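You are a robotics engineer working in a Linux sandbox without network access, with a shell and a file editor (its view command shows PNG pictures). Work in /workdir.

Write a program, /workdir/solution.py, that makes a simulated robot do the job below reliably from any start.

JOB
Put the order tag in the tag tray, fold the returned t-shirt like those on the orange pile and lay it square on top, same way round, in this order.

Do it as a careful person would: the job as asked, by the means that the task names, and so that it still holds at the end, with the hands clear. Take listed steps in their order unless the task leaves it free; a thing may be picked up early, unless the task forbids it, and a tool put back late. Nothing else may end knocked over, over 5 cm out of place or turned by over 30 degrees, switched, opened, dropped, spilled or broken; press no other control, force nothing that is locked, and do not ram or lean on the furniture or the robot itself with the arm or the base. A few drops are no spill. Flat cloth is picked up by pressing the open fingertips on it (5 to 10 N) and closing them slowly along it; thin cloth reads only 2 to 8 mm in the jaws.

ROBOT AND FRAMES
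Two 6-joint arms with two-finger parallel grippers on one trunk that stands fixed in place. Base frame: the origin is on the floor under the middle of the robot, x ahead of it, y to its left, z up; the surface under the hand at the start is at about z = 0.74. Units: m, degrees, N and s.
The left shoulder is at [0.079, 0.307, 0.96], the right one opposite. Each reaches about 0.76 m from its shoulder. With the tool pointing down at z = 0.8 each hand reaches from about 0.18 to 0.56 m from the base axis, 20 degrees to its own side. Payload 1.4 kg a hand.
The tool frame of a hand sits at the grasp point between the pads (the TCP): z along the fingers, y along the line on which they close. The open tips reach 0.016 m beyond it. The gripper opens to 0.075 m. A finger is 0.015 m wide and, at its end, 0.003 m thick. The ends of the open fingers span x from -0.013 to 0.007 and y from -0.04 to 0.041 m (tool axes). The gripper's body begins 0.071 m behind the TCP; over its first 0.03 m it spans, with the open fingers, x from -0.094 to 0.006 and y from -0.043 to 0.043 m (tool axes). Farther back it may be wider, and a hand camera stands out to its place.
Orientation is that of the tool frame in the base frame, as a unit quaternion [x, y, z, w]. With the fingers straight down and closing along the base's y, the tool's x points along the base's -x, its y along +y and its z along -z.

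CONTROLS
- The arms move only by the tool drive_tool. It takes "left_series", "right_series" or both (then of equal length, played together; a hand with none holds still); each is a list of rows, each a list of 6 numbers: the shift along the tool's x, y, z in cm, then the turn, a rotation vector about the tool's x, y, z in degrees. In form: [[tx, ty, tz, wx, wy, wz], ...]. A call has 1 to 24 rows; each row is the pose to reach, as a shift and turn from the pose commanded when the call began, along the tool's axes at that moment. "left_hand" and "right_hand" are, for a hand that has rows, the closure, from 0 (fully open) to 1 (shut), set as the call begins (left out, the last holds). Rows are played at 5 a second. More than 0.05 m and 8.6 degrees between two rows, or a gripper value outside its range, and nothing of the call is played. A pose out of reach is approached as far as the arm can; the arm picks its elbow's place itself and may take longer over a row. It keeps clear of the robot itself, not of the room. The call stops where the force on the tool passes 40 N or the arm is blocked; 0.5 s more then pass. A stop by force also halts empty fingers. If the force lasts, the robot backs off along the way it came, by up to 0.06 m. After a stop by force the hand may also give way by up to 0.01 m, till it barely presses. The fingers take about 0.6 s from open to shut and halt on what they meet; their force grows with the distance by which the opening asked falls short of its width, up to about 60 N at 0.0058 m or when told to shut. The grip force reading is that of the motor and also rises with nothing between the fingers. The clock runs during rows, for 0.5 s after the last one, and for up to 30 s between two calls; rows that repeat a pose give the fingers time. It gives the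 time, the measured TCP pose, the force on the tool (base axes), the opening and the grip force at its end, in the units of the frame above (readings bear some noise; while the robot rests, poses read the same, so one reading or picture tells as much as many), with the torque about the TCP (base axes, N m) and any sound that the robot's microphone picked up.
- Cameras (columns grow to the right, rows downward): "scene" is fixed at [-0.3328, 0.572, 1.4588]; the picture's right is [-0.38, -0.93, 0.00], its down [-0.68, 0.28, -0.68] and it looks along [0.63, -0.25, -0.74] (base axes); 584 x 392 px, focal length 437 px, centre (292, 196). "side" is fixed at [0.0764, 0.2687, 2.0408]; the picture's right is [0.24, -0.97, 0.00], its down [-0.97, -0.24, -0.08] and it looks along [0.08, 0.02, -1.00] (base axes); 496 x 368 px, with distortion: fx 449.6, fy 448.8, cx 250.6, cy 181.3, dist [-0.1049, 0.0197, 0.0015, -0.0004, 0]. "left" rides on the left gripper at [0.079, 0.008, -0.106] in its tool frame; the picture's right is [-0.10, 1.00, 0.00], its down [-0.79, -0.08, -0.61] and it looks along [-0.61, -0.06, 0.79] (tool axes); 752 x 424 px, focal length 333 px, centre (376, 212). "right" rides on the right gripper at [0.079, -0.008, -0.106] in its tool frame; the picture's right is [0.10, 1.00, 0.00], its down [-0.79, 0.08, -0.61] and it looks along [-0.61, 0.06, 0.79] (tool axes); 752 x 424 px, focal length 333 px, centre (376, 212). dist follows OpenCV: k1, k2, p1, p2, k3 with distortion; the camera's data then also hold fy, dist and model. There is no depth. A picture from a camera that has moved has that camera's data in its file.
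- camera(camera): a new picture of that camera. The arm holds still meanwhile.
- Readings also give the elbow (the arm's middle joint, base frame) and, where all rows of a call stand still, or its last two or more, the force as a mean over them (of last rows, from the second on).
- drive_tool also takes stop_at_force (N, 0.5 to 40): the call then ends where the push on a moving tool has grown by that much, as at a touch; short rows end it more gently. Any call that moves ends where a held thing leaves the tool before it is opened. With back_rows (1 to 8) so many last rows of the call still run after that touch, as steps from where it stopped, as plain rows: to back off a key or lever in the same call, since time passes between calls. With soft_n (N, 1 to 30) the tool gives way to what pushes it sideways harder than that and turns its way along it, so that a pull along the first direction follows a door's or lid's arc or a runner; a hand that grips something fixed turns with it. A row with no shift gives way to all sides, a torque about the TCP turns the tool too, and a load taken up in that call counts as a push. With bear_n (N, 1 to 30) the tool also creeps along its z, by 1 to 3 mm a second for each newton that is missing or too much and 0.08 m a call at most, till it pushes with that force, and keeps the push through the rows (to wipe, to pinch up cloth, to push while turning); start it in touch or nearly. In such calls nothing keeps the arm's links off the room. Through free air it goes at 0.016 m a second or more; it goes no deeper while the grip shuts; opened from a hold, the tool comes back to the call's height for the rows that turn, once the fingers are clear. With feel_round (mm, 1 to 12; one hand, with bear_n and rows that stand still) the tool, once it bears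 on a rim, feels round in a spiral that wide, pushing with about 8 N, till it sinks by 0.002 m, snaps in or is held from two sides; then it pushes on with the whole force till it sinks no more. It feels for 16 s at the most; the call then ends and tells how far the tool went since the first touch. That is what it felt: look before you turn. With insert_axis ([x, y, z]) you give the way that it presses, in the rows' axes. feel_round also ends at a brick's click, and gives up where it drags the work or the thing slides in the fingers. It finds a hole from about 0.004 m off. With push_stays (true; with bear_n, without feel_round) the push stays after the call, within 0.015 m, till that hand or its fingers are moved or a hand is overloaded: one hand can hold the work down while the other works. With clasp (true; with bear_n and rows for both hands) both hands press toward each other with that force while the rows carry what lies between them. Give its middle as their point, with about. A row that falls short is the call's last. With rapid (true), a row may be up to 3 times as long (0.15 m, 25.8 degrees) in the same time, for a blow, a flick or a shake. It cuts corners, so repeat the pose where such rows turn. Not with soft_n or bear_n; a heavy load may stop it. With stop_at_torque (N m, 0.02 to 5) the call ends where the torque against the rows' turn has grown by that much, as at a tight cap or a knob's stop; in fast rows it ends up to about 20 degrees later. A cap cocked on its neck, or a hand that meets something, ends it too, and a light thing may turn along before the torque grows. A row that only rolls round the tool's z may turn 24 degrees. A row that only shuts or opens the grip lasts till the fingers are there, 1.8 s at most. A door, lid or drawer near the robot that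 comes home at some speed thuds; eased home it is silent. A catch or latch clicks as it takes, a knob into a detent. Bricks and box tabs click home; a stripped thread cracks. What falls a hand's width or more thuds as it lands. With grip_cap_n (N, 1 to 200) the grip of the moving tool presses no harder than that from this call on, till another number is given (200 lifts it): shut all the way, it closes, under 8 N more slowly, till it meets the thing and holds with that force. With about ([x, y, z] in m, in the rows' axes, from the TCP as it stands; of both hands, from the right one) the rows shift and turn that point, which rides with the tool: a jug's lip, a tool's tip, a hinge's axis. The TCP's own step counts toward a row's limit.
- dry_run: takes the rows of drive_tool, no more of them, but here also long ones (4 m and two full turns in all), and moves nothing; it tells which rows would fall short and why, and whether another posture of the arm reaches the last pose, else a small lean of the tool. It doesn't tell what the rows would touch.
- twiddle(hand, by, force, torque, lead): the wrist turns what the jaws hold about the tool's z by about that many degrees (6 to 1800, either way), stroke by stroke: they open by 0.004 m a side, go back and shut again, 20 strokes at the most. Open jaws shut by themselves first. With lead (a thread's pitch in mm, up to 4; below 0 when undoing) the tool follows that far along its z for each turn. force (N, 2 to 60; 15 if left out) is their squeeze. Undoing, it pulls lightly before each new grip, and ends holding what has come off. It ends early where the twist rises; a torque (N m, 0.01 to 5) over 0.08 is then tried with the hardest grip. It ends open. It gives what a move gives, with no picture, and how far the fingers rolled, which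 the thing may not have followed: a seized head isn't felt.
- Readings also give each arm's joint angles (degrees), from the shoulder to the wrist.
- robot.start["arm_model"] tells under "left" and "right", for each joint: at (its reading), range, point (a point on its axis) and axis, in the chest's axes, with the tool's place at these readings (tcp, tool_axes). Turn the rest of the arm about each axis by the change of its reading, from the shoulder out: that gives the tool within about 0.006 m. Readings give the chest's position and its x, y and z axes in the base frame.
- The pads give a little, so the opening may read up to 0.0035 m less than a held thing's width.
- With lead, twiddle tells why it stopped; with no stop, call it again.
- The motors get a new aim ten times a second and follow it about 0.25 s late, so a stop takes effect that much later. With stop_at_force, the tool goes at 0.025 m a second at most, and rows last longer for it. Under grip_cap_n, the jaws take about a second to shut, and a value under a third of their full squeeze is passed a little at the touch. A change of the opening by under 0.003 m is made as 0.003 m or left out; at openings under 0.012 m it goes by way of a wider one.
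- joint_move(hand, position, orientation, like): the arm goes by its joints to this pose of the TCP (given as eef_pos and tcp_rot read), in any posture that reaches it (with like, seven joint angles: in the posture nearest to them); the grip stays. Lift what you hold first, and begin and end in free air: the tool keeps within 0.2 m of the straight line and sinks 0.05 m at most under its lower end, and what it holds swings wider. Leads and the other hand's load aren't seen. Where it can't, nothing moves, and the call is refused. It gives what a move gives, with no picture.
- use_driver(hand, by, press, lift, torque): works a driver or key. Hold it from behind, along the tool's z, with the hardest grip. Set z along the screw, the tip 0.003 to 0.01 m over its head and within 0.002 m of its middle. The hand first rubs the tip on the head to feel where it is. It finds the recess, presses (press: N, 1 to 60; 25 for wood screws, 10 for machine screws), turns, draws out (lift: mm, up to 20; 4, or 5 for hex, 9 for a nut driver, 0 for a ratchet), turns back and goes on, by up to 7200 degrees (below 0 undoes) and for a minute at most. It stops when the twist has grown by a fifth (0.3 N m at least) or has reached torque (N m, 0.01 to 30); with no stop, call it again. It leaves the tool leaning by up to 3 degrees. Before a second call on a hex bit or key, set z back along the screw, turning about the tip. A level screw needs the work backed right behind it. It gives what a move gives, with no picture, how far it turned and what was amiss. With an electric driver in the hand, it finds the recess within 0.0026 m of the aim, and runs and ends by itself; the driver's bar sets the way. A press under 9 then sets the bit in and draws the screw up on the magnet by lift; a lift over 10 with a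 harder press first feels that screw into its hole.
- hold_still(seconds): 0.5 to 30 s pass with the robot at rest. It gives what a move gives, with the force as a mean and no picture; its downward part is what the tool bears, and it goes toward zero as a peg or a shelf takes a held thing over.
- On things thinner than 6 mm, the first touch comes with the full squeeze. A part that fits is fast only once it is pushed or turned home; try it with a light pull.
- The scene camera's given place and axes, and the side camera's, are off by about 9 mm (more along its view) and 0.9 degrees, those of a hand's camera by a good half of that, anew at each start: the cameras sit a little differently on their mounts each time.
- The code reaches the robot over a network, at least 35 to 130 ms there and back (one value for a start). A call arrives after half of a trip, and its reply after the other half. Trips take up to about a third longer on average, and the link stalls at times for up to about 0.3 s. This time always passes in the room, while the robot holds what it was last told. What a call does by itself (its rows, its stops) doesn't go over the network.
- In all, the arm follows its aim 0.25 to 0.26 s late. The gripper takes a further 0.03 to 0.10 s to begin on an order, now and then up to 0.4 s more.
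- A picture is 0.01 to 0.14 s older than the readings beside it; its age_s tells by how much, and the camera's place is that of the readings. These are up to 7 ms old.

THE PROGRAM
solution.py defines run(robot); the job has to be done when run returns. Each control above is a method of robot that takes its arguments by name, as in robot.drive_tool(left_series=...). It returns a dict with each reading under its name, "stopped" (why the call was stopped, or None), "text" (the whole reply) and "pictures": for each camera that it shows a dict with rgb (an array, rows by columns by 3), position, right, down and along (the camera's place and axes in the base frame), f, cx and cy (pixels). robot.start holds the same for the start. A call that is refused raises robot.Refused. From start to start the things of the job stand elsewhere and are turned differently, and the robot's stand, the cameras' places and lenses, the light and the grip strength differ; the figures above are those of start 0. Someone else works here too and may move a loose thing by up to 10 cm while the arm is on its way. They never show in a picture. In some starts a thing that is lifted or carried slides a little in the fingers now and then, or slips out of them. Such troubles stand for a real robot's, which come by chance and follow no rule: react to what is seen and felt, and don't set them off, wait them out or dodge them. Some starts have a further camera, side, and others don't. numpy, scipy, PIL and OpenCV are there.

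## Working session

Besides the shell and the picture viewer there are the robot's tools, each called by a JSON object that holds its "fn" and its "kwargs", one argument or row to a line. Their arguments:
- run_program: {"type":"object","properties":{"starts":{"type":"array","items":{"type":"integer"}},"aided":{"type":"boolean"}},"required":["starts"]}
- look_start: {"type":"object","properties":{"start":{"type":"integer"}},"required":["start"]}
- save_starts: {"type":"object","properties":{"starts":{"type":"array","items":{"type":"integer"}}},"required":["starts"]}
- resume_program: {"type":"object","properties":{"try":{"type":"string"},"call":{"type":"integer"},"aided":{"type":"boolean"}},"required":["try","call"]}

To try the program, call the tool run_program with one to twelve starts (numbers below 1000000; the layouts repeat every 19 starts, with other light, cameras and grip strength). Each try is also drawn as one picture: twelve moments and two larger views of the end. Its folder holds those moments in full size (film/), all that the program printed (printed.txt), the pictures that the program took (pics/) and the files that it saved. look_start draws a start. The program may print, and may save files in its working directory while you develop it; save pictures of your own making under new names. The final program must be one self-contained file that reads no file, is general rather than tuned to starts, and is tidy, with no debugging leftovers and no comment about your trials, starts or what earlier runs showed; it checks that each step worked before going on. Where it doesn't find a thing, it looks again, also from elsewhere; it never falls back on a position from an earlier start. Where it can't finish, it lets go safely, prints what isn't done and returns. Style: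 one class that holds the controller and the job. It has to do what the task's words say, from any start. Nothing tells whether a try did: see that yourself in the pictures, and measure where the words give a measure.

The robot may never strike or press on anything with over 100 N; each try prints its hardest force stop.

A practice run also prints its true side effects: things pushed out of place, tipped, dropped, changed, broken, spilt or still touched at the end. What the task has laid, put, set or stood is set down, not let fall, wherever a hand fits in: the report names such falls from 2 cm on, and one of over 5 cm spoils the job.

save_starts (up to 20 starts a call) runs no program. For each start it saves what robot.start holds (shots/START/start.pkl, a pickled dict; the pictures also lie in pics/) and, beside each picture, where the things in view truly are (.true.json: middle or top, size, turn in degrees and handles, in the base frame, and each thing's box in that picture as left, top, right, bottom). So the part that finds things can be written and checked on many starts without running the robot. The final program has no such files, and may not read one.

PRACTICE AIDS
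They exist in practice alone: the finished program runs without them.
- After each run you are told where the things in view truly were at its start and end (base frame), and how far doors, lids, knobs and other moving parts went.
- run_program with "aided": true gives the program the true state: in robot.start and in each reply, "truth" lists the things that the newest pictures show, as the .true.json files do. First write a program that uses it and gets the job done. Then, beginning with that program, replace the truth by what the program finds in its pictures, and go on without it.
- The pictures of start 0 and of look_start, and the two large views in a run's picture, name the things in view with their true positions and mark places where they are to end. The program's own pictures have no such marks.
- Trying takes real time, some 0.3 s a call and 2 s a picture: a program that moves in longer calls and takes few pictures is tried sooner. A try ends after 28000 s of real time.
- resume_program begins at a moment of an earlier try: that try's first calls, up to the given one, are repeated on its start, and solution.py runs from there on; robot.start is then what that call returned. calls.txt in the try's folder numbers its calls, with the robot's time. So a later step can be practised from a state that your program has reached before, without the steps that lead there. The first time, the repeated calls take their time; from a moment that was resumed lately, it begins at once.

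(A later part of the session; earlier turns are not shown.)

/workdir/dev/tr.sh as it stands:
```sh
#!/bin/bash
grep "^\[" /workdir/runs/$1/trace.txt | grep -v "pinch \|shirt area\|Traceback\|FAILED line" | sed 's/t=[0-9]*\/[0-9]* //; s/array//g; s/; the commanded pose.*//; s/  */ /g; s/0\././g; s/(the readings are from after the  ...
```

```bash
cd /workdir && for n in 57 64; do echo == $n; dev/tr.sh 037_start$n 190 | tail -n 75; done
```

```text
== 57
[312] pile guess [ .647 .068 -5.263] seen [ .651 .087 -3.845] [ .66 .082 -4. ] [[.0, -7.0, 1.0], [2.0, -7.0, .0]]
[316] STOP stopped in row 4 (left hand): the force on the tool passed its limit at 40 N 
[316] SHORT left cmd [.652 .118 .758] read [.675 .206 .761] 1.157 [-1.8, .3, -.2]
[321] pile guess [ .641 .045 -5.981] seen [ .651 .087 -3.696] [ .66 .082 -4. ] [[.0, -7.0, 1.0], [2.0, -7.0, .0]]
[325] STOP stopped in row 5 (left hand): the force on the tool passed its limit at 40 N 
[325] SHORT left cmd [.653 .118 .757] read [.672 .195 .76 ] 1.32 [-2.1, 1.2, .2]
[330] pile guess [ .641 .045 -5.832] seen [ .651 .088 -3.876] [ .66 .082 -4. ] [[.0, -7.0, 1.0], [2.0, -7.0, .0]]
[334] STOP stopped in row 3 (left hand): the force on the tool passed its limit at 40 N 
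[334] SHORT left cmd [.654 .119 .755] read [.675 .211 .76 ] 1.183 [-2.5, .7, -.6]
[339] pile guess [ .641 .045 -6.012] seen [ .651 .088 -3.811] [ .66 .082 -4. ] [[.0, -7.0, 1.0], [2.0, -7.0, .0]]
[343] STOP stopped in row 4 (left hand): the force on the tool passed its limit at 40 N 
[343] SHORT left cmd [.654 .119 .756] read [.676 .207 .76 ] 1.41 [-1.9, .0, .9]
[348] pile guess [ .641 .045 -5.947] seen [ .651 .088 -3.854] [ .66 .082 -4. ] [[.0, -7.0, 1.0], [2.0, -7.0, .0]]
[352] STOP stopped in row 4 (left hand): the force on the tool passed its limit at 40 N 
[352] SHORT left cmd [.653 .12 .755] read [.675 .205 .76 ] 1.266 [4.0, .1, .7]
[357] pile guess [ .64 .046 -5.99 ] seen [ .651 .087 -3.867] [ .66 .082 -4. ] [[.0, -7.0, 1.0], [2.0, -7.0, .0]]
[361] STOP stopped in row 4 (left hand): the force on the tool passed its limit at 40 N 
[361] SHORT left cmd [.653 .119 .756] read [.675 .206 .76 ] 1.392 [-2.3, .1, .3]
[366] pile guess [ .64 .045 -6.003] seen [ .651 .087 -3.954] [ .66 .082 -4. ] [[.0, -7.0, 1.0], [2.0, -7.0, .0]]
[370] STOP stopped in row 4 (left hand): the force on the tool passed its limit at 40 N 
[370] SHORT left cmd [.661 .14 .757] read [.675 .199 .761] .912 [-1.7, -.3, 1.2]
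[375] pile guess [ .647 .068 -5.304] seen [ .651 .087 -3.879] [ .66 .082 -4. ] [[.0, -7.0, 1.0], [2.0, -7.0, .0]]
[379] STOP stopped in row 4 (left hand): the force on the tool passed its limit at 40 N 
[379] SHORT left cmd [.661 .14 .756] read [.676 .206 .761] 1.339 [-2.7, -.3, .3]
[384] pile guess [ .647 .069 -5.229] seen [ .651 .087 -3.986] [ .66 .082 -4. ] [[.0, -7.0, 1.0], [2.0, -7.0, .0]]
[388] STOP stopped in row 3 (left hand): the force on the tool passed its limit at 40 N 
[388] SHORT left cmd [.662 .141 .757] read [.675 .209 .761] .799 [-2.1, .5, -.3]
[393] pile guess [ .647 .068 -5.336] seen [ .651 .088 -3.817] [ .66 .082 -4. ] [[.0, -7.0, 1.0], [2.0, -7.0, .0]]
[397] STOP stopped in row 5 (left hand): the force on the tool passed its limit at 40 N 
[397] SHORT left cmd [.662 .142 .756] read [.676 .19 .76 ] 1.471 [-1.6, .0, -.2]
[402] pile guess [ .647 .069 -5.167] seen [ .651 .087 -3.902] [ .66 .082 -4. ] [[.0, -7.0, 1.0], [2.0, -7.0, .0]]
[402] SLID False [ .191 -.573 -26.401]
[426] grasp None
[426] fetch
[461] grasp None
[461] fetch
[496] grasp any
[510] width .468
[510] lay .44 [ .38 .38 -3. ] .25
[542] grasp any
[556] width .478
[556] lay .44 [ .38 .38 -3. ] .25
[588] grasp ('hem', 'hem', True)
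[602] width .346
[602] lay .346 [ .36 .14 -1. ] .33
[622] grasp ('hem', 'hem', True)
[630] EMPTY ['left']
[636] EMPTY ['left']
[648] width .356
[648] lay .356 [ .36 .14 -1. ] .33
[667] grasp ('hem', 'sleeve', False)
[679] width .312
[679] lay .312 [.64 .12 5. ] -.34
[698] grasp any
[703] SHORT left cmd [.66 .21 .761] read [.672 .2 .795] 6.005 [-13.3, 5.8, 3.9]
[704] STOP stopped in row 2 (left hand): the force on the tool passed its limit at 53 N 
[704] SHORT left cmd [.66 .21 .752] read [.681 .196 .81 ] 8.633 [-6.1, 2.6, 11.2]
[704] SHORT right cmd [ .458 -.09 .763] read [ .457 -.091 .773] .598 [-.1, .8, -.5]
[708] EMPTY ['left']
[720] SHORT left cmd [.445 .247 1.268] read [.449 .238 1.186] 21.379 [-1.7, -.3, -3.4]
[720] SHORT right cmd [ .434 -.195 1.267] read [ .431 -.194 1.177] 19.628 [-2.2, .0, -3.5]
[720] width None
[720] SETDOWN {'left': True, 'right': True}
[720] lay .3 [ .36 .35 -3. ] .2
[752] grasp any
[768] width .425
[768] lay .425 [ .38 .38 -3. ] .25
[800] grasp any
[813] width .439
[813] lay .439 [ .38 .38 -3. ] .25
[845] grasp ('hem', 'hem', False)
[858] width .274
[858] lay .274 [ .36 .14 -1. ] .33
[878] FAILED ", line 2117, in logged
[878] end
== 64
[0] STEP survey
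[49] STEP put_tag_in_tray
[77] STEP fold_and_pile
[89] pile guess [6.5600e-01 4.2000e-02 2.5618e+02] seen [6.3900e-01 4.2000e-02 7.7343e+01] [6.61e-01 6.50e-02 7.70e+01] [[1.0, -1.0, 2.0], [6.0, -5.0, -1.0]]
[101] pile to [ .4 .72 77.343]
[110] pile guess [6.3900e-01 8.2000e-02 8.4269e+01] seen [6.4000e-01 6.8000e-02 7.7855e+01] [ .662 .091 78. ] [[1.0, -9.0, 1.0], [.0, -5.0, -1.0]]
[119] pile guess [6.4000e-01 5.4000e-02 8.4146e+01] seen [6.4700e-01 4.9000e-02 7.9569e+01] [6.69e-01 7.30e-02 8.00e+01] [[1.0, -9.0, 1.0], [-.0, -5.0, -1.0]]
[128] pile guess [ .646 .089 86.496] seen [ .647 .084 8.991] [ .667 .109 81. ] [[.0, -9.0, 1.0], [-6.0, -7.0, -1.0]]
[137] pile guess [6.4000e-01 4.0000e-02 8.0991e+01] seen [6.4100e-01 3.9000e-02 8.4032e+01] [6.62e-01 6.30e-02 8.40e+01] [[-.0, -8.0, 1.0], [-7.0, -6.0, -1.0]]
[146] pile guess [ .638 .117 82.52 ] seen [ .644 .113 8.55 ] [ .664 .138 81. ] [[.0, -9.0, 1.0], [-25.0, -1.0, 1.0]]
[155] pile guess [ .64 .093 8.55 ] seen [ .644 .09 82.086] [ .664 .114 82. ] [[.0, -9.0, 1.0], [-14.0, -8.0, .0]]
[164] pile guess [6.3800e-01 4.5000e-02 8.2086e+01] seen [6.4300e-01 4.6000e-02 8.3975e+01] [6.64e-01 7.00e-02 8.40e+01] [[-.0, -8.0, 1.0], [-7.0, -6.0, .0]]
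[173] pile guess [ .64 .124 82.463] seen [ .644 .123 79.827] [ .664 .147 8. ] [[1.0, -9.0, 1.0], [-29.0, -12.0, 2.0]]
[182] pile guess [ .644 .109 85.838] seen [ .649 .115 8.371] [ .669 .139 8. ] [[-1.0, -8.0, 2.0], [-26.0, -8.0, 2.0]]
[191] pile guess [ .649 .101 86.663] seen [ .652 .105 82.761] [ .672 .129 83. ] [[-.0, -8.0, 1.0], [-21.0, -4.0, .0]]
[201] pile guess [6.4200e-01 2.5000e-02 8.2761e+01] seen [6.4700e-01 1.8000e-02 8.7468e+01] [6.69e-01 4.30e-02 8.80e+01] [[-1.0, -8.0, 1.0], [-7.0, -2.0, -1.0]]
[210] pile guess [ .639 .096 85.956] seen [ .647 .094 87.179] [ .667 .12 87. ] [[-1.0, -8.0, 2.0], [-27.0, -3.0, .0]]
[219] pile guess [6.3800e-01 5.1000e-02 8.7463e+01] seen [6.4400e-01 4.8000e-02 9.0758e+01] [6.64e-01 7.40e-02 9.10e+01] [[-1.0, -7.0, 1.0], [-9.0, -3.0, -3.0]]
[228] pile guess [ .637 .092 9.474] seen [6.4200e-01 9.2000e-02 9.2091e+01] [ .661 .117 92. ] [[-.0, -7.0, 2.0], [-16.0, -3.0, -3.0]]
[237] pile guess [6.2700e-01 1.9000e-02 8.2712e+01] seen [6.3100e-01 1.7000e-02 8.6775e+01] [6.52e-01 4.10e-02 8.70e+01] [[-1.0, -8.0, 2.0], [-5.0, -5.0, -2.0]]
[246] pile guess [ .625 .095 92.49 ] seen [ .634 .098 89.272] [ .653 .123 9. ] [[.0, -7.0, 1.0], [-35.0, -6.0, -2.0]]
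[272] drag left [.579 .11 .812] [.568 .396 .813] tilt [22, 18, 14, 14, 14] [6, 13, 19, 21, 19, 18, 18, 21, 19, 20, 18, 21, 20, 22, 22, 22, 22, 23, 22, 21, 23]
[276] pile guess [ .623 .384 84.505] seen [ .629 .383 81.216] [ .642 .406 82. ] [[-3.0, -8.0, 2.0], [-39.0, -9.0, -1.0]]
[310] drag left [.6 .357 .812] [.371 .696 .813] tilt [20, 12, 4, 2, 10] [6, 10, 19, 20, 18, 21, 20, 18, 19, 20, 20, 21, 23, 25, 22, 25, 25, 25, 24, 23, 25, 22, 23, 22, 22, 23, 23, 21, 23, 22
[314] pile guess [ .398 .725 77.346] seen [ .399 .726 77.088] [ .403 .742 78. ] [[-4.0, -12.0, 2.0], [-48.0, -17.0, .0]]
[314] SLID True [-.001 .006 -.254]
[326] grasp any
[342] width .397
[342] lay .397 [ .37 .35 -3. ] .25
[374] grasp ('sleeve', 'hem', False)
[387] width .337
[387] lay .337 [ .62 .11 -3. ] -.34
[406] grasp ('sleeve', 'hem', True)
[419] width .314
[419] lay .314 [ .36 .23 -3. ] .34
[439] grasp ('hem', 'hem', True)
[451] width .276
[451] lay .276 [ .64 .11 -25. ] -.42
[470] grasp ('sleeve', 'sleeve', False)
[484] width .439
[484] lay .439 [ .34 .33 -25. ] .33
[504] grasp ('hem', 'hem', True)
[517] width .291
[517] lay .291 [ .64 .11 -25. ] -.42
[537] FLAT [6.77000e-01 1.03000e-01 1.52063e+02]
[610] STRIP
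[635] PACKET False [ .58 .163 -25.846 .227 .208] out .008 sun None
[635] FAILED RuntimeError('the t-shirt is not folded neatly')
[635] SETDOWN {'left': False, 'right': False}
[637] STEP fold_and_pile
[657] grasp any
[670] width .262
[670] lay .262 [ .32 .3 -2. ] .25
[690] grasp any
[704] width .341
[704] lay .341 [ .36 .32 -3. ] .25
[724] grasp any
[739] width .48
[739] lay .44 [ .38 .37 -3. ] .25
[771] grasp ('hem', 'hem', True)
[784] width .339
[784] lay .339 [ .32 .29 -25. ] .33
[792] SHORT right cmd [ .241 -.473 1.04 ] read [ .224 -.486 1.01 ] 3.18 [1.4, -1.1, .2]
[805] grasp ('sleeve', 'sleeve', False)
[811] SHORT right cmd [.233 .159 .756] read [.236 .16 .799] .193 [.4, -.3, .2]
[821] width .363
[821] lay .363 [ .33 .3 -25. ] .33
[829] SHORT right cmd [ .241 -.473 1.04 ] read [ .228 -.485 1.008] 3.236 [1.6, -1.8, -.1]
[842] FAILED ", line 2117, in logged
[842] end
```

```bash
cd /workdir && for n in 60 68 70 75 59 66; do echo == $n; dev/tr.sh 037_start$n 170 | grep -E "pile|drag|SLID|JUDGE|INSPECT|STEP|STOP" | sed -e 's/guess.*seen/seen/' | head -n 48; done
```

```text
== 60
[0] STEP survey
[49] STEP put_tag_in_tray
[77] STEP fold_and_pile
[437] pile seen [ .518 -.627 335.284] [ .541 -.622 -25. ] [[1.0, -5.0, 1.0], [5.0, 3.0, -1.0]]
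[437] pile to [ .384 -.011 3.843]
[456] drag right [ .492 -.623 .812] [ .381 -.191 .813] tilt [20, 0, 0, 0, 0] [7, 14, 18, 18, 22, 19, 17, 18, 17, 18, 23, 24, 23, 24, 27]
[460] pile seen [ .486 -.461 338.222] [ .509 -.457 -22. ] [[6.0, -9.0, 2.0], [13.0, -3.0, .0]]
[469] pile seen [ .504 -.393 357.33 ] [ .526 -.385 -3. ] [[7.0, -9.0, 2.0], [14.0, -4.0, 1.0]]
[478] pile seen [ 5.07000e-01 -3.15000e-01 3.60579e+02] [ .528 -.306 1. ] [[1.0, -5.0, 2.0], [16.0, 1.0, 1.0]]
[487] pile seen [ .501 -.384 344.171] [ .522 -.378 -16. ] [[8.0, -12.0, 2.0], [13.0, -7.0, 1.0]]
[496] pile seen [ 5.04000e-01 -3.27000e-01 3.70219e+02] [ .525 -.317 1. ] [[1.0, -2.0, 2.0], [15.0, 2.0, 1.0]]
[515] drag right [ .506 -.337 .813] [ .401 -.21 .813] tilt [0, 0, 0, 0, 0] [3, 11, 18, 21, 23, 25, 24, 24, 23, 23, 23, 22, 22, 22, 24]
[519] pile seen [ 4.0500e-01 -1.9200e-01 3.6392e+02] [ .424 -.184 4. ] [[1.0, -3.0, 3.0], [15.0, -.0, 2.0]]
[528] pile seen [ 3.97000e-01 -1.14000e-01 3.66188e+02] [ .414 -.107 7. ] [[1.0, -1.0, 2.0], [15.0, 3.0, 1.0]]
[537] pile seen [ 3.82000e-01 -7.80000e-02 3.69727e+02] [ .398 -.071 1. ] [[1.0, -2.0, 2.0], [14.0, 4.0, 2.0]]
[546] pile seen [ 3.84000e-01 -3.90000e-02 3.60223e+02] [ .4 -.034 1. ] [[1.0, -4.0, 2.0], [14.0, 1.0, 1.0]]
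[555] pile seen [ 3.86000e-01 -2.20000e-02 3.58108e+02] [ .401 -.017 -1. ] [[1.0, -6.0, 2.0], [13.0, .0, 1.0]]
[555] SLID True [ 2.00000e-03 -1.20000e-02 3.54265e+02]
[565] pile seen [ 3.87000e-01 -2.10000e-02 3.58736e+02] [ .401 -.017 -1. ] [[1.0, -6.0, 2.0], [13.0, .0, 1.0]]
[588] INSPECT True [-.04 -.018 2.389]
[588] JUDGE corners [[-110, 72], [-93, -95], [116, -71], [75, 98]] neck [102, 4] own [[82, 40], [90, -18], [-3, -5], [-19, 59]] z [11, 12, 7, 10, 2] top .042
[588] STEP put_pile_back
[592] pile seen [ 3.87000e-01 -1.60000e-02 3.58146e+02] [ .399 -.016 -2. ] [[11.0, -7.0, 3.0], [13.0, -1.0, 2.0]]
[592] pile to [ .518 -.627 335.284]
[601] pile seen [ 4.00000e-01 -8.10000e-02 3.73002e+02] [ .414 -.077 13. ] [[1.0, -4.0, 3.0], [14.0, 1.0, 2.0]]
[610] pile seen [ 4.25000e-01 -1.56000e-01 3.75557e+02] [ .439 -.149 16. ] [[9.0, -7.0, 2.0], [12.0, -3.0, 2.0]]
[620] pile seen [ 4.53000e-01 -2.31000e-01 3.78528e+02] [ .468 -.222 19. ] [[9.0, -8.0, 2.0], [11.0, -5.0, 2.0]]
[629] pile seen [ 4.87000e-01 -3.08000e-01 3.83909e+02] [ .503 -.296 24. ] [[6.0, -1.0, 2.0], [8.0, -8.0, 2.0]]
[638] pile seen [ .494 -.375 364.883] [ .511 -.366 5. ] [[12.0, -1.0, 2.0], [12.0, -.0, 2.0]]
[647] pile seen [ .493 -.452 358.591] [ .511 -.442 -1. ] [[11.0, -6.0, 2.0], [12.0, -5.0, 2.0]]
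[656] pile seen [ .485 -.528 353.35 ] [ .504 -.518 -7. ] [[9.0, -1.0, 3.0], [9.0, -1.0, 3.0]]
[665] pile seen [ .537 -.555 345.169] [ .557 -.547 -15. ] [[9.0, -12.0, 3.0], [9.0, -12.0, 3.0]]
[674] pile seen [ .535 -.592 351.533] [ .556 -.58 -9. ] [[9.0, -12.0, 3.0], [9.0, -12.0, 3.0]]
[683] pile seen [ .53 -.629 335.298] [ .549 -.619 -24. ] [[7.0, -7.0, 2.0], [7.0, -7.0, 2.0]]
[683] SLID True [ .013 -.003 .014]
[687] JUDGE corners [[-93, -97], [116, -72], [75, 96], [-110, 72]] neck [102, 3] own [[82, 38], [90, -19], [-3, -7], [-18, 59]] z [11, 12, 7, 10, 2] top .041
[687] STEP put_tray_back
[703] STEP rest
== 68
[0] STEP survey
[49] STEP put_tag_in_tray
[78] STEP fold_and_pile
[242] STOP stopped in row 2 (right hand): the force on the tool passed its limit at 42 N 
[501] pile seen [ .481 -.63 -29.438] [ .512 -.617 -28. ] [[-1.0, -5.0, 1.0], [5.0, 1.0, -2.0]]
[501] pile to [ .338 -.034 6.984]
[528] drag right [ .439 -.618 .813] [ .342 -.295 .813] tilt [8, 0, 0, 0, 0] [4, 13, 18, 20, 23, 21, 20, 23, 25, 22, 25, 24, 25, 23, 25, 23, 24, 22, 24, 20, 24, 24, 19]
[532] pile seen [ .368 -.288 -13.804] [ .388 -.279 -12. ] [[6.0, -16.0, .0], [12.0, -9.0, -2.0]]
[541] pile seen [ .363 -.216 5.52 ] [ .382 -.205 7. ] [[8.0, -4.0, 1.0], [13.0, .0, -2.0]]
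[550] pile seen [ .347 -.14 11.74 ] [ .363 -.129 13. ] [[8.0, -5.0, 1.0], [13.0, 3.0, -1.0]]
[559] pile seen [ .341 -.06 5.591] [ .355 -.051 7. ] [[8.0, -3.0, 1.0], [12.0, 4.0, -1.0]]
[568] pile seen [ .338 -.042 5.664] [ .351 -.033 7. ] [[8.0, -3.0, 1.0], [12.0, 6.0, -1.0]]
[568] SLID True [ . -.008 -1.319]
[578] pile seen [ .338 -.041 6.212] [ .351 -.033 7. ] [[8.0, -3.0, 1.0], [12.0, 6.0, -1.0]]
[600] INSPECT True [-.044 .009 2.137]
[600] JUDGE corners [[-103, 79], [-101, -88], [87, -103], [92, 101]] neck [98, 18] own [[103, 48], [65, -36], [43, 13], [-15, 15]] z [10, 13, 26, 13, 7] top .039
[600] STEP put_pile_back
[604] pile seen [ .338 -.032 7.826] [ .35 -.033 7. ] [[9.0, -3.0, 1.0], [13.0, 5.0, -1.0]]
[604] pile to [ .481 -.63 -29.438]
[613] pile seen [ .36 -.095 22.437] [ .373 -.089 22. ] [[5.0, -11.0, 1.0], [9.0, -2.0, .0]]
[622] pile seen [ .397 -.17 26.068] [ .411 -.158 26. ] [[5.0, -11.0, 1.0], [7.0, -6.0, .0]]
[631] pile seen [ .436 -.238 29.531] [ .45 -.221 3. ] [[4.0, -11.0, 1.0], [6.0, -8.0, .0]]
[641] pile seen [ .466 -.31 19.092] [ .483 -.293 2. ] [[6.0, -1.0, 1.0], [8.0, -6.0, .0]]
[650] pile seen [ .467 -.371 .934] [ .487 -.357 1. ] [[9.0, -6.0, 1.0], [1.0, -5.0, 1.0]]
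[659] pile seen [ .474 -.451 3.275] [ .495 -.434 4. ] [[1.0, -4.0, 1.0], [1.0, -3.0, 1.0]]
[668] pile seen [ .458 -.509 -16.309] [ .48 -.496 -16. ] [[7.0, -11.0, 1.0], [7.0, -11.0, 1.0]]
[677] pile seen [ .43 -.579 -24.744] [ .454 -.567 -24. ] [[4.0, -6.0, .0], [4.0, -6.0, .0]]
[686] pile seen [ .48 -.626 -31.18 ] [ .505 -.613 -31. ] [[2.0, -6.0, 1.0], [3.0, -5.0, 1.0]]
[686] SLID True [-1.000e-03 3.000e-03 -1.742e+00]
[690] JUDGE corners [[-100, -89], [89, -103], [93, 100], [-103, 80]] neck [99, 19] own [[104, 48], [66, -36], [44, 12], [-15, 15]] z [10, 13, 26, 13, 7] top .039
[690] STEP put_tray_back
[706] STEP rest
== 70
[0] STEP survey
[49] STEP put_tag_in_tray
[77] STEP fold_and_pile
[200] STOP stopped in row 1 (left hand): the arm was blocked (arm near the robot's body)
[462] pile seen [ .594 -.517 1.716] [ .595 -.529 . ] [[7.0, -6.0, 1.0], [1.0, -2.0, -1.0]]
[462] pile to [ .326 .009 -.185]
[478] drag right [ .569 -.515 .812] [ .341 -.231 .813] tilt [22, 4, 0, 0, 0] [2, 9, 13, 16, 22, 17, 17, 15, 16, 19, 21, 23]
[482] pile seen [ .541 -.427 2.01 ] [ .543 -.439 . ] [[1.0, -9.0, 1.0], [14.0, -6.0, -2.0]]
[491] pile seen [ .562 -.352 -19.469] [ .565 -.366 -21. ] [[6.0, -1.0, 1.0], [1.0, -5.0, -2.0]]
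[500] pile seen [ .566 -.306 -8.612] [ .57 -.318 -1. ] [[8.0, -16.0, 1.0], [12.0, -13.0, -2.0]]
[509] pile seen [ .561 -.34 -11.883] [ .564 -.353 -13. ] [[7.0, -15.0, .0], [12.0, -12.0, -2.0]]
[518] pile seen [ .546 -.408 -1.306] [ .548 -.422 -12. ] [[8.0, -16.0, .0], [12.0, -14.0, -2.0]]
[547] drag right [ .56 -.42 .813] [ .34 -.19 .813] tilt [14, 0, 0, 0, 0] [2, 8, 15, 17, 21, 20, 19, 17, 19, 22, 23, 24, 25, 24, 22, 25, 25, 24, 24, 22, 26, 23, 25, 25, 23
[563] pile seen [ 3.21000e-01 -1.78000e-01 3.58406e+02] [ .328 -.18 1. ] [[12.0, -9.0, .0], [14.0, -11.0, -2.0]]
[572] pile seen [ 3.32000e-01 -9.50000e-02 3.56267e+02] [ .34 -.101 -5. ] [[1.0, -14.0, .0], [14.0, -14.0, -2.0]]
[581] pile seen [ 3.35000e-01 -1.50000e-02 3.52843e+02] [ .343 -.022 -8. ] [[1.0, -16.0, .0], [14.0, -14.0, -2.0]]
[590] pile seen [ 3.21000e-01 -9.70000e-02 3.47451e+02] [ .328 -.104 -14. ] [[1.0, -14.0, .0], [12.0, -12.0, -2.0]]
[599] pile seen [ 3.20000e-01 -5.90000e-02 3.60395e+02] [ .329 -.064 -1. ] [[9.0, -1.0, .0], [12.0, -1.0, -2.0]]
[608] pile seen [ 3.25000e-01 -3.90000e-02 3.59114e+02] [ .334 -.045 -2. ] [[9.0, -11.0, .0], [12.0, -11.0, -2.0]]
[617] pile seen [3.33000e-01 8.00000e-03 3.56181e+02] [ .34 . -6. ] [[9.0, -13.0, .0], [11.0, -12.0, -2.0]]
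[617] SLID True [ 7.00000e-03 -1.00000e-03 3.56365e+02]
[626] pile seen [3.32000e-01 7.00000e-03 3.55532e+02] [ .34 . -6. ] [[9.0, -13.0, .0], [11.0, -12.0, -2.0]]
[648] INSPECT True [-.05 -.009 .868]
[648] JUDGE corners [[-102, -92], [95, -94], [91, 108], [-103, 103]] neck [94, 0] own [[87, 55], [94, -37], [-49, -33], [-52, 86]] z [10, 15, 14, 8, 7] top .04
[648] STEP put_pile_back
[653] pile seen [3.3500e-01 5.0000e-03 3.5544e+02] [ .34 . -6. ] [[9.0, -13.0, .0], [11.0, -12.0, -2.0]]
[653] pile to [ .594 -.517 1.716]
[662] pile seen [ 3.54000e-01 -4.80000e-02 3.72335e+02] [ .361 -.064 1. ] [[12.0, -3.0, .0], [13.0, -1.0, -1.0]]
[671] pile seen [ 3.81000e-01 -1.12000e-01 3.86042e+02] [ .388 -.124 24. ] [[8.0, -12.0, .0], [9.0, -9.0, -1.0]]
[680] pile seen [ 4.38000e-01 -1.75000e-01 3.91662e+02] [ .442 -.184 3. ] [[6.0, -12.0, .0], [6.0, -1.0, .0]]
[690] pile seen [ 4.90000e-01 -2.33000e-01 3.96829e+02] [ .493 -.241 35. ] [[6.0, -1.0, .0], [6.0, -1.0, .0]]
[699] pile seen [ 5.44000e-01 -2.97000e-01 3.98942e+02] [ .545 -.303 38. ] [[5.0, -1.0, .0]]
[708] pile seen [ 5.72000e-01 -3.59000e-01 3.84171e+02] [ .572 -.369 23. ] [[7.0, -11.0, .0], [7.0, -11.0, .0]]
[717] pile seen [ .598 -.429 375.161] [ .596 -.44 14. ] [[1.0, -6.0, .0], [1.0, -6.0, .0]]
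[726] pile seen [ .588 -.487 359.89 ] [ .584 -.501 -2. ] [[8.0, -1.0, .0], [8.0, -1.0, .0]]
[735] pile seen [ .59 -.501 362.846] [ .586 -.515 1. ] [[11.0, -8.0, .0], [11.0, -8.0, .0]]
[735] SLID True [-4.00000e-03 1.60000e-02 3.61129e+02]
[739] JUDGE corners [[-103, 104], [-102, -93], [96, -94], [90, 107]] neck [93, -1] own [[87, 54], [95, -38], [-49, -34], [-53, 86]] z [10, 15, 14, 8, 7] top .04
[739] STEP put_tray_back
[755] STEP rest
== 75
[0] STEP survey
[49] STEP put_tag_in_tray
[77] STEP fold_and_pile
[252] STOP stopped in row 3 (right hand): the held thing left the tool
[530] STEP fold_and_pile
[795] pile seen [ .556 -.562 25.824] [ .58 -.548 26. ] [[1.0, -11.0, 1.0], [8.0, -5.0, -2.0]]
[795] pile to [ .376 .02 -1.377]
[830] drag right [ .552 -.535 .812] [ .39 -.14 .813] tilt [22, 2, 0, 0, 0] [2, 6, 10, 16, 20, 18, 18, 16, 18, 18, 21, 23, 25, 25, 27, 26, 27, 26, 27, 27, 27, 25, 24, 21, 
[834] pile seen [ .375 -.16 2.08 ] [ .387 -.153 3. ] [[7.0, -6.0, 2.0], [12.0, -4.0, -1.0]]
[843] pile seen [ .382 -.077 -4.596] [ .392 -.071 -3. ] [[5.0, -1.0, 1.0], [8.0, -6.0, -1.0]]
[852] pile seen [ 3.820e-01 4.000e-03 -5.445e+00] [ .39 .006 -5. ] [[4.0, -12.0, 1.0], [8.0, -4.0, -1.0]]
[861] pile seen [ .383 .078 -7.759] [ .39 .08 -8. ] [[5.0, -11.0, 2.0], [8.0, -5.0, .0]]
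[870] pile seen [ .381 .008 -7.372] [ .39 .012 -6. ] [[4.0, -11.0, 1.0], [7.0, -6.0, -1.0]]
[879] pile seen [.382 .026 .554] [.39 .029 1. ] [[6.0, -5.0, 1.0], [8.0, -.0, -1.0]]
[879] SLID True [.006 .006 1.932]
[888] pile seen [ .382 .024 -.093] [.39 .029 1. ] [[6.0, -5.0, 1.0], [8.0, -.0, -1.0]]
[912] INSPECT True [-.041 -.016 3.839]
[912] JUDGE corners [[-106, 99], [-99, -84], [95, -75], [78, 115]] neck [96, 11] own [[85, 87], [85, 2], [-50, -52], [-18, 75]] z [15, 10, 27, 11, 10] top .042
[912] STEP put_pile_back
[917] pile seen [.383 .025 .107] [.389 .029 1. ] [[7.0, -5.0, 1.0], [9.0, -.0, -1.0]]
[917] pile to [ .556 -.562 25.824]
[926] pile seen [ .399 -.035 8.669] [ .408 -.04 8. ] [[7.0, -2.0, 1.0], [9.0, 8.0, .0]]
[935] pile seen [ .43 -.11 1.407] [ .442 -.113 1. ] [[7.0, -2.0, 1.0], [9.0, 6.0, .0]]
[944] pile seen [ .449 -.191 9.342] [ .462 -.191 9. ] [[7.0, -2.0, 1.0], [9.0, 5.0, .0]]
[954] pile seen [ .479 -.265 14.133] [ .494 -.262 14. ] [[6.0, -4.0, 1.0], [8.0, 2.0, .0]]
[963] pile seen [ .504 -.346 16.669] [ .521 -.338 17. ] [[6.0, -7.0, 1.0], [7.0, -2.0, .0]]
[972] pile seen [ .518 -.425 14.333] [ .537 -.416 15. ] [[6.0, -5.0, .0], [7.0, -2.0, .0]]
[981] pile seen [ .531 -.5 12.224] [ .552 -.489 13. ] [[6.0, -4.0, .0], [7.0, -2.0, .0]]
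[990] pile seen [ .543 -.541 11.337] [ .565 -.531 12. ] [[8.0, -3.0, 1.0], [8.0, -2.0, 1.0]]
[999] pile seen [ .552 -.567 24.692] [ .574 -.55 26. ] [[2.0, -11.0, 1.0], [2.0, -9.0, 1.0]]
[999] SLID True [-.004 -.006 -1.132]
[1003] JUDGE corners [[-107, 97], [-100, -86], [95, -75], [77, 116]] neck [96, 11] own [[83, 86], [84, 1], [-49, -53], [-18, 75]] z [14, 10, 27, 10, 10] top .042
[1003] STEP put_tray_back
[1019] STEP rest
== 59
[0] STEP survey
[53] STEP put_tag_in_tray
[81] STEP fold_and_pile
[569] pile seen [ .522 -.387 21.39 ] [ .542 -.374 22. ] [[3.0, -1.0, 1.0], [9.0, -2.0, -2.0]]
[569] pile to [ .326 .005 -1.545]
[578] pile seen [ .536 -.328 -3.763] [ .555 -.317 -3. ] [[4.0, -9.0, 1.0], [4.0, -9.0, .0]]
[587] pile seen [ .528 -.393 -4.217] [ .547 -.385 -4. ] [[5.0, -1.0, 1.0], [5.0, 4.0, 1.0]]
[596] pile seen [ .531 -.308 -5.038] [ .549 -.298 -4. ] [[4.0, -9.0, .0], [6.0, -7.0, 1.0]]
[605] pile seen [ .519 -.343 -9.699] [ .537 -.335 -9. ] [[4.0, -14.0, .0], [7.0, -9.0, 2.0]]
[614] pile seen [ .503 -.416 -11.828] [ .522 -.409 -11. ] [[5.0, -14.0, .0], [7.0, 8.0, 3.0]]
[623] pile seen [ .509 -.333 -15.442] [ .527 -.325 -15. ] [[4.0, -11.0, .0], [12.0, -17.0, 5.0]]
[632] pile seen [ .493 -.403 -13.451] [ .511 -.396 -13. ] [[4.0, -13.0, .0], [11.0, -14.0, 4.0]]
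[641] pile seen [ .506 -.325 -19.72 ] [ .523 -.318 -19. ] [[3.0, -9.0, .0], [11.0, -9.0, 3.0]]
[650] pile seen [ .486 -.399 -19.29 ] [ .503 -.394 -19. ] [[4.0, -7.0, .0], [11.0, -9.0, 4.0]]
[659] pile seen [ .485 -.324 -8.282] [ .503 -.316 -8. ] [[4.0, -12.0, 1.0], [11.0, -21.0, 2.0]]
[668] pile seen [ .47 -.396 -4.077] [ .488 -.389 -4. ] [[4.0, -1.0, 1.0], [12.0, -7.0, 1.0]]
[677] pile seen [ .458 -.332 14.928] [ .476 -.321 15. ] [[4.0, -3.0, 1.0], [12.0, -2.0, 1.0]]
[686] pile seen [ .435 -.258 7.79 ] [ .452 -.249 8. ] [[6.0, .0, 1.0], [12.0, 2.0, 1.0]]
[695] pile seen [ .458 -.339 16.13 ] [ .476 -.33 16. ] [[5.0, -5.0, 1.0], [12.0, -3.0, 1.0]]
[704] pile seen [ .433 -.263 21.871] [ .449 -.253 22. ] [[2.0, -7.0, 1.0], [8.0, -7.0, 1.0]]
[713] pile seen [ .395 -.21 41.658] [ .409 -.197 42. ] [[-.0, -6.0, .0], [5.0, -5.0, 1.0]]
[722] pile seen [ .338 -.158 37.728] [ .352 -.146 38. ] [[-1.0, -6.0, 1.0], [4.0, -6.0, 1.0]]
[731] pile seen [ .332 -.105 13.854] [ .344 -.096 15. ] [[5.0, -.0, .0], [1.0, -1.0, .0]]
[740] pile seen [ .325 -.06 9.99 ] [ .337 -.052 11. ] [[6.0, 2.0, .0], [11.0, 2.0, .0]]
[749] pile seen [ .332 .013 -5.603] [ .343 .015 -6. ] [[4.0, -6.0, 1.0], [7.0, -4.0, 1.0]]
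[749] SLID True [ .007 .008 -4.058]
[758] pile seen [ .333 .012 -6.206] [ .343 .015 -6. ] [[4.0, -6.0, 1.0], [7.0, -4.0, 1.0]]
[781] INSPECT False [-.064 -.02 -8.059]
[781] JUDGE corners [[-100, -95], [66, -117], [100, 94], [-99, 90]] neck [85, -18] own [[95, 36], [79, -77], [-30, -76], [-22, 23]] z [9, 7, 13, 5, 6] top .038
[781] FAILED RuntimeError('the t-shirt does not lie square on the pile')
[783] STEP fold_and_pile
[806] pile seen [3.31000e-01 1.20000e-02 3.54797e+02] [ .34 .014 -5. ] [[5.0, -5.0, .0], [1.0, -4.0, .0]]
[830] pile to [ .52 -.46 354.797]
[839] pile seen [ 3.42000e-01 -7.10000e-02 3.73284e+02] [ .354 -.062 14. ] [[7.0, 2.0, .0], [11.0, 2.0, .0]]
[848] pile seen [ 3.86000e-01 -1.44000e-01 3.80455e+02] [ .4 -.134 21. ] [[4.0, -3.0, .0], [7.0, -3.0, .0]]
[869] pile seen [ .432 -.217 23.998] [ .436 -.208 24. ] [[4.0, -6.0, .0], [6.0, -6.0, .0]]
[879] pile seen [ .443 -.288 1.632] [ .46 -.279 11. ] [[7.0, 1.0, .0], [9.0, 1.0, .0]]
[888] pile seen [ .457 -.362 1.605] [ .475 -.354 11. ] [[8.0, .0, -1.0], [9.0, .0, -1.0]]
[897] pile seen [ .469 -.434 9.528] [ .489 -.426 1. ] [[8.0, -.0, -1.0], [9.0, -1.0, -1.0]]
[906] pile seen [ .465 -.462 -.839] [ .485 -.455 -1. ] [[6.0, -7.0, .0], [7.0, -7.0, .0]]
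[915] pile seen [ .5 -.461 -1.35 ] [ .52 -.453 -1. ] [[6.0, -7.0, -1.0], [7.0, -7.0, -1.0]]
[924] pile seen [ .515 -.46 -1.653] [ .537 -.452 -1. ] [[6.0, -7.0, -1.0], [6.0, -7.0, -1.0]]
[924] SLID True [-5.0000e-03 .0000e+00 -3.5645e+02]
== 66
[0] STEP survey
[49] STEP put_tag_in_tray
[77] STEP fold_and_pile
[503] pile seen [ .518 -.444 25.03 ] [ .526 -.443 24. ] [[2.0, -11.0, 1.0], [8.0, -4.0, -1.0]]
[503] pile to [ .385 .027 -3.223]
[512] pile seen [ .543 -.442 19.84 ] [ .551 -.442 19. ] [[5.0, -8.0, 1.0], [9.0, .0, -1.0]]
[521] pile seen [ .549 -.463 5.174] [ .557 -.466 4. ] [[6.0, -3.0, 1.0], [9.0, 1.0, -1.0]]
[530] pile seen [ .562 -.435 -9.625] [ .569 -.438 -1. ] [[6.0, -14.0, 1.0], [5.0, -13.0, 1.0]]
[539] pile seen [ .569 -.389 -8.883] [ .576 -.393 -9. ] [[5.0, -12.0, 1.0], [5.0, -11.0, 1.0]]
[548] pile seen [ .576 -.312 -2.48 ] [ .584 -.315 -3. ] [[3.0, -8.0, 1.0], [3.0, -7.0, 1.0]]
[557] pile seen [ .573 -.383 -4.639] [ .58 -.387 -5. ] [[4.0, -11.0, .0], [4.0, -9.0, .0]]
[584] drag right [ .578 -.394 .812] [ .389 -.171 .813] tilt [16, 4, 0, 0, 0] [1, 2, 12, 17, 21, 19, 19, 18, 20, 22, 23, 24, 24, 23, 23, 24, 24, 25, 25, 23, 25, 25, 22]
[588] pile seen [ .384 -.155 -.464] [ .391 -.157 . ] [[6.0, -8.0, .0], [6.0, -7.0, .0]]
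[597] pile seen [ .377 -.078 11.139] [ .384 -.078 11. ] [[7.0, -2.0, 1.0], [7.0, -.0, 1.0]]
[606] pile seen [ 3.840e-01 -1.200e-02 -1.359e+01] [ .391 -.016 -14. ] [[5.0, -12.0, 1.0], [5.0, -8.0, 1.0]]
[615] pile seen [ .383 .032 -7.205] [ .386 .027 -8. ] [[6.0, -11.0, .0], [6.0, -9.0, .0]]
[615] SLID True [-2.000e-03 4.000e-03 -3.983e+00]
[624] pile seen [ .382 .031 -7.774] [ .386 .027 -8. ] [[6.0, -11.0, .0], [6.0, -9.0, .0]]
[647] INSPECT False [-.125 -.01 . ]
[647] JUDGE corners [[-104, -85], [83, -103], [88, 79], [-107, 90]] neck [93, 8] own [[81, 26], [87, -32], [-28, -50], [-57, 4]] z [10, 11, 11, 5, 11] top .037
[647] FAILED RuntimeError('the t-shirt does not lie square on the pile')
[649] STEP fold_and_pile
[673] pile seen [ .486 .136 -48.934] [ .386 .027 -8. ] [[6.0, -11.0, .0], [6.0, -9.0, .0]]
[685] pile to [ .52 -.46 -48.934]
[694] pile seen [ .536 .09 -9.547] [ .386 .027 -8. ] [[6.0, -11.0, .0], [6.0, -9.0, .0]]
[703] pile seen [ .604 .087 -7.811] [ .386 .027 -8. ] [[6.0, -11.0, .0], [6.0, -9.0, .0]]
[712] pile seen [ 6.1400e-01 6.8000e-02 -7.8718e+01] [ .386 .027 -8. ] [[6.0, -11.0, .0], [6.0, -9.0, .0]]
[721] pile seen [ 6.2600e-01 3.8000e-02 -8.7527e+01] [ .386 .027 -8. ] [[6.0, -11.0, .0], [6.0, -9.0, .0]]
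[730] pile seen [ 6.2500e-01 4.0000e-02 -8.9851e+01] [ .386 .027 -8. ] [[6.0, -11.0, .0], [6.0, -9.0, .0]]
[739] pile seen [ 5.8600e-01 -3.0000e-03 -1.0557e+02] [ .386 .027 -8. ] [[6.0, -11.0, .0], [6.0, -9.0, .0]]
[748] pile seen [ 5.69000e-01 -3.70000e-02 -1.02394e+02] [ .386 .027 -8. ] [[6.0, -11.0, .0], [6.0, -9.0, .0]]
[757] pile seen [ .572 -.096 -86.974] [ .386 .027 -8. ] [[6.0, -11.0, .0], [6.0, -9.0, .0]]
[766] pile seen [ 5.2800e-01 -3.8000e-02 -4.6385e+01] [ .386 .027 -8. ] [[6.0, -11.0, .0], [6.0, -9.0, .0]]
[770] STOP stopped in row 3 (left hand): the force on the tool passed its limit at 40 N 
[775] pile seen [ 5.49000e-01 -4.10000e-02 -1.33868e+02] [ .406 .021 -15. ] [[-1.0, -11.0, 2.0], [-11.0, -12.0, 3.0]]
[815] drag right [ .529 -.04 .812] [ .519 -.474 .813] tilt [22, 8, 0, 0, 0] [1, 1, 1, 0, 1, 0, 0, 0, 2, 2, 8, 14, 20, 22, 20, 19, 19, 21, 21, 22, 23, 24, 24, 23, 26, 23, 
[819] pile seen [ .516 -.431 -2.609] [ .404 .021 -15. ] [[-9.0, -11.0, 2.0], [-9.0, -12.0, 3.0]]
[828] pile seen [ .479 -.461 -45.565] [ .404 .021 -15. ] [[-9.0, -11.0, 2.0], [-9.0, -12.0, 3.0]]
[837] pile seen [ .509 -.421 -24.489] [ .404 .021 -15. ] [[-9.0, -11.0, 2.0], [-9.0, -12.0, 3.0]]
[846] pile seen [ .478 -.477 -36.242] [ .404 .021 -15. ] [[-9.0, -11.0, 2.0], [-9.0, -12.0, 3.0]]
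[855] pile seen [ .527 -.418 -.811] [ .404 .021 -15. ] [[-9.0, -11.0, 2.0], [-9.0, -12.0, 3.0]]
[864] pile seen [ .513 -.428 -19.958] [ .404 .021 -15. ] [[-9.0, -11.0, 2.0], [-9.0, -12.0, 3.0]]
[873] pile seen [ .477 -.465 -43.254] [ .404 .021 -15. ] [[-9.0, -11.0, 2.0], [-9.0, -12.0, 3.0]]
[882] pile seen [ .529 -.416 -1.079] [ .404 .021 -15. ] [[-9.0, -11.0, 2.0], [-9.0, -12.0, 3.0]]
[891] pile seen [ .514 -.429 -2.184] [ .404 .021 -15. ] [[-9.0, -11.0, 2.0], [-9.0, -12.0, 3.0]]
[900] pile seen [ .477 -.466 -42.842] [ .404 .021 -15. ] [[-9.0, -11.0, 2.0], [-9.0, -12.0, 3.0]]
[909] pile seen [ .529 -.421 -2.62 ] [ .404 .021 -15. ] [[-9.0, -11.0, 2.0], [-9.0, -12.0, 3.0]]
[918] pile seen [ .513 -.43 -21.38 ] [ .404 .021 -15. ] [[-9.0, -11.0, 2.0], [-9.0, -12.0, 3.0]]
```

```bash
cd /workdir && cp -r src src_v10 && cat dev/sub.py dev/cutter.py && dev/tr.sh 037_start60 200 | grep -A3 -B3 "drag right" | head -20;  dev/tr.sh 037_start70 200 | grep -A1 -B3 "drag right" | head -20
```

```text
def sub(f,a,b,n=1):
    f='/workdir/src/'+f; s=open(f).read(); assert a in s,(f,a); open(f,'w').write(s.replace(a,b) if n==0 else s.replace(a,b,n))
import re
def cut(f,name,new):
    f='/workdir/src/'+f; s=open(f).read()
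    m=re.search(r'    def %s\(.*?(?=\n    def |\n    @|\n    # ---|\Z)'%name,s,re.S); assert m,name
    open(f,'w').write(s[:m.start()]+new.strip('\n')+'\n'+s[m.end():])
[437] pile to [ .384 -.011 3.843]
[454] SHORT right cmd [ .443 -.426 .781] read [ .499 -.48 .803] 18.825 [3.6, -11.9, 27.4]
[456] SHORT right cmd [ .499 -.48 .882] read [ .461 -.445 .856] 18.344 [-3.0, 1.5, -.1]
[456] drag right [ .492 -.623 .812] [ .381 -.191 .813] tilt [20, 0, 0, 0, 0] [7, 14, 18, 18, 22, 19, 17, 18, 17, 18, 23, 24, 23, 24, 27]
[460] pile guess [ .519 -.501 341.15 ] seen [ .486 -.461 338.222] [ .509 -.457 -22. ] [[6.0, -9.0, 2.0], [13.0, -3.0, .0]]
[469] pile guess [ .491 -.398 358.42 ] seen [ .504 -.393 357.33 ] [ .526 -.385 -3. ] [[7.0, -9.0, 2.0], [14.0, -4.0, 1.0]]
[478] pile guess [ 4.93000e-01 -3.17000e-01 3.66226e+02] seen [ 5.07000e-01 -3.15000e-01 3.60579e+02] [ .528 -.306 1. ] [[1.0, -5.0, 2.0], [16.0, 1.0, 1.0]]
[487] pile guess [ .487 -.381 344.782] seen [ .501 -.384 344.171] [ .522 -.378 -16. ] [[8.0, -12.0, 2.0], [13.0, -7.0, 1.0]]
[496] pile guess [ 4.96000e-01 -3.31000e-01 3.68886e+02] seen [ 5.04000e-01 -3.27000e-01 3.70219e+02] [ .525 -.317 1. ] [[1.0, -2.0, 2.0], [15.0, 2.0, 1.0]]
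[515] drag right [ .506 -.337 .813] [ .401 -.21 .813] tilt [0, 0, 0, 0, 0] [3, 11, 18, 21, 23, 25, 24, 24, 23, 23, 23, 22, 22, 22, 24]
[519] pile guess [ 4.0200e-01 -1.9700e-01 3.6385e+02] seen [ 4.0500e-01 -1.9200e-01 3.6392e+02] [ .424 -.184 4. ] [[1.0, -3.0, 3.0], [15.0, -.0, 2.0]]
[528] pile guess [ 3.86000e-01 -1.18000e-01 3.72816e+02] seen [ 3.97000e-01 -1.14000e-01 3.66188e+02] [ .414 -.107 7. ] [[1.0, -1.0, 2.0], [15.0, 3.0, 1.0]]
[537] pile guess [ 3.84000e-01 -7.90000e-02 3.76706e+02] seen [ 3.82000e-01 -7.80000e-02 3.69727e+02] [ .398 -.071 1. ] [[1.0, -2.0, 2.0], [14.0, 4.0, 2.0]]
[462] pile to [ .326 .009 -.185]
[476] SHORT right cmd [ .472 -.414 .773] read [ .538 -.454 .802] 18.613 [4.1, -9.1, 22.7]
[478] SHORT right cmd [ .537 -.454 .882] read [ .494 -.428 .851] 18.154 [-2.8, .4, -.3]
[478] drag right [ .569 -.515 .812] [ .341 -.231 .813] tilt [22, 4, 0, 0, 0] [2, 9, 13, 16, 22, 17, 17, 15, 16, 19, 21, 23]
[482] pile guess [ .578 -.457 -2.164] seen [ .541 -.427 2.01 ] [ .543 -.439 . ] [[1.0, -9.0, 1.0], [14.0, -6.0, -2.0]]
--
[500] pile guess [ .566 -.317 -7.535] seen [ .566 -.306 -8.612] [ .57 -.318 -1. ] [[8.0, -16.0, 1.0], [12.0, -13.0, -2.0]]
[509] pile guess [ .552 -.347 -13.151] seen [ .561 -.34 -11.883] [ .564 -.353 -13. ] [[7.0, -15.0, .0], [12.0, -12.0, -2.0]]
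[518] pile guess [ .532 -.412 -14.027] seen [ .546 -.408 -1.306] [ .548 -.422 -12. ] [[8.0, -16.0, .0], [12.0, -14.0, -2.0]]
[547] drag right [ .56 -.42 .813] [ .34 -.19 .813] tilt [14, 0, 0, 0, 0] [2, 8, 15, 17, 21, 20, 19, 17, 19, 22, 23, 24, 25, 24, 22, 25, 25, 24, 24, 22, 26, 23, 25, 25, 23]
[563] pile guess [ .322 -.176 -.195] seen [ 3.21000e-01 -1.78000e-01 3.58406e+02] [ .328 -.18 1. ] [[12.0, -9.0, .0], [14.0, -11.0, -2.0]]
```

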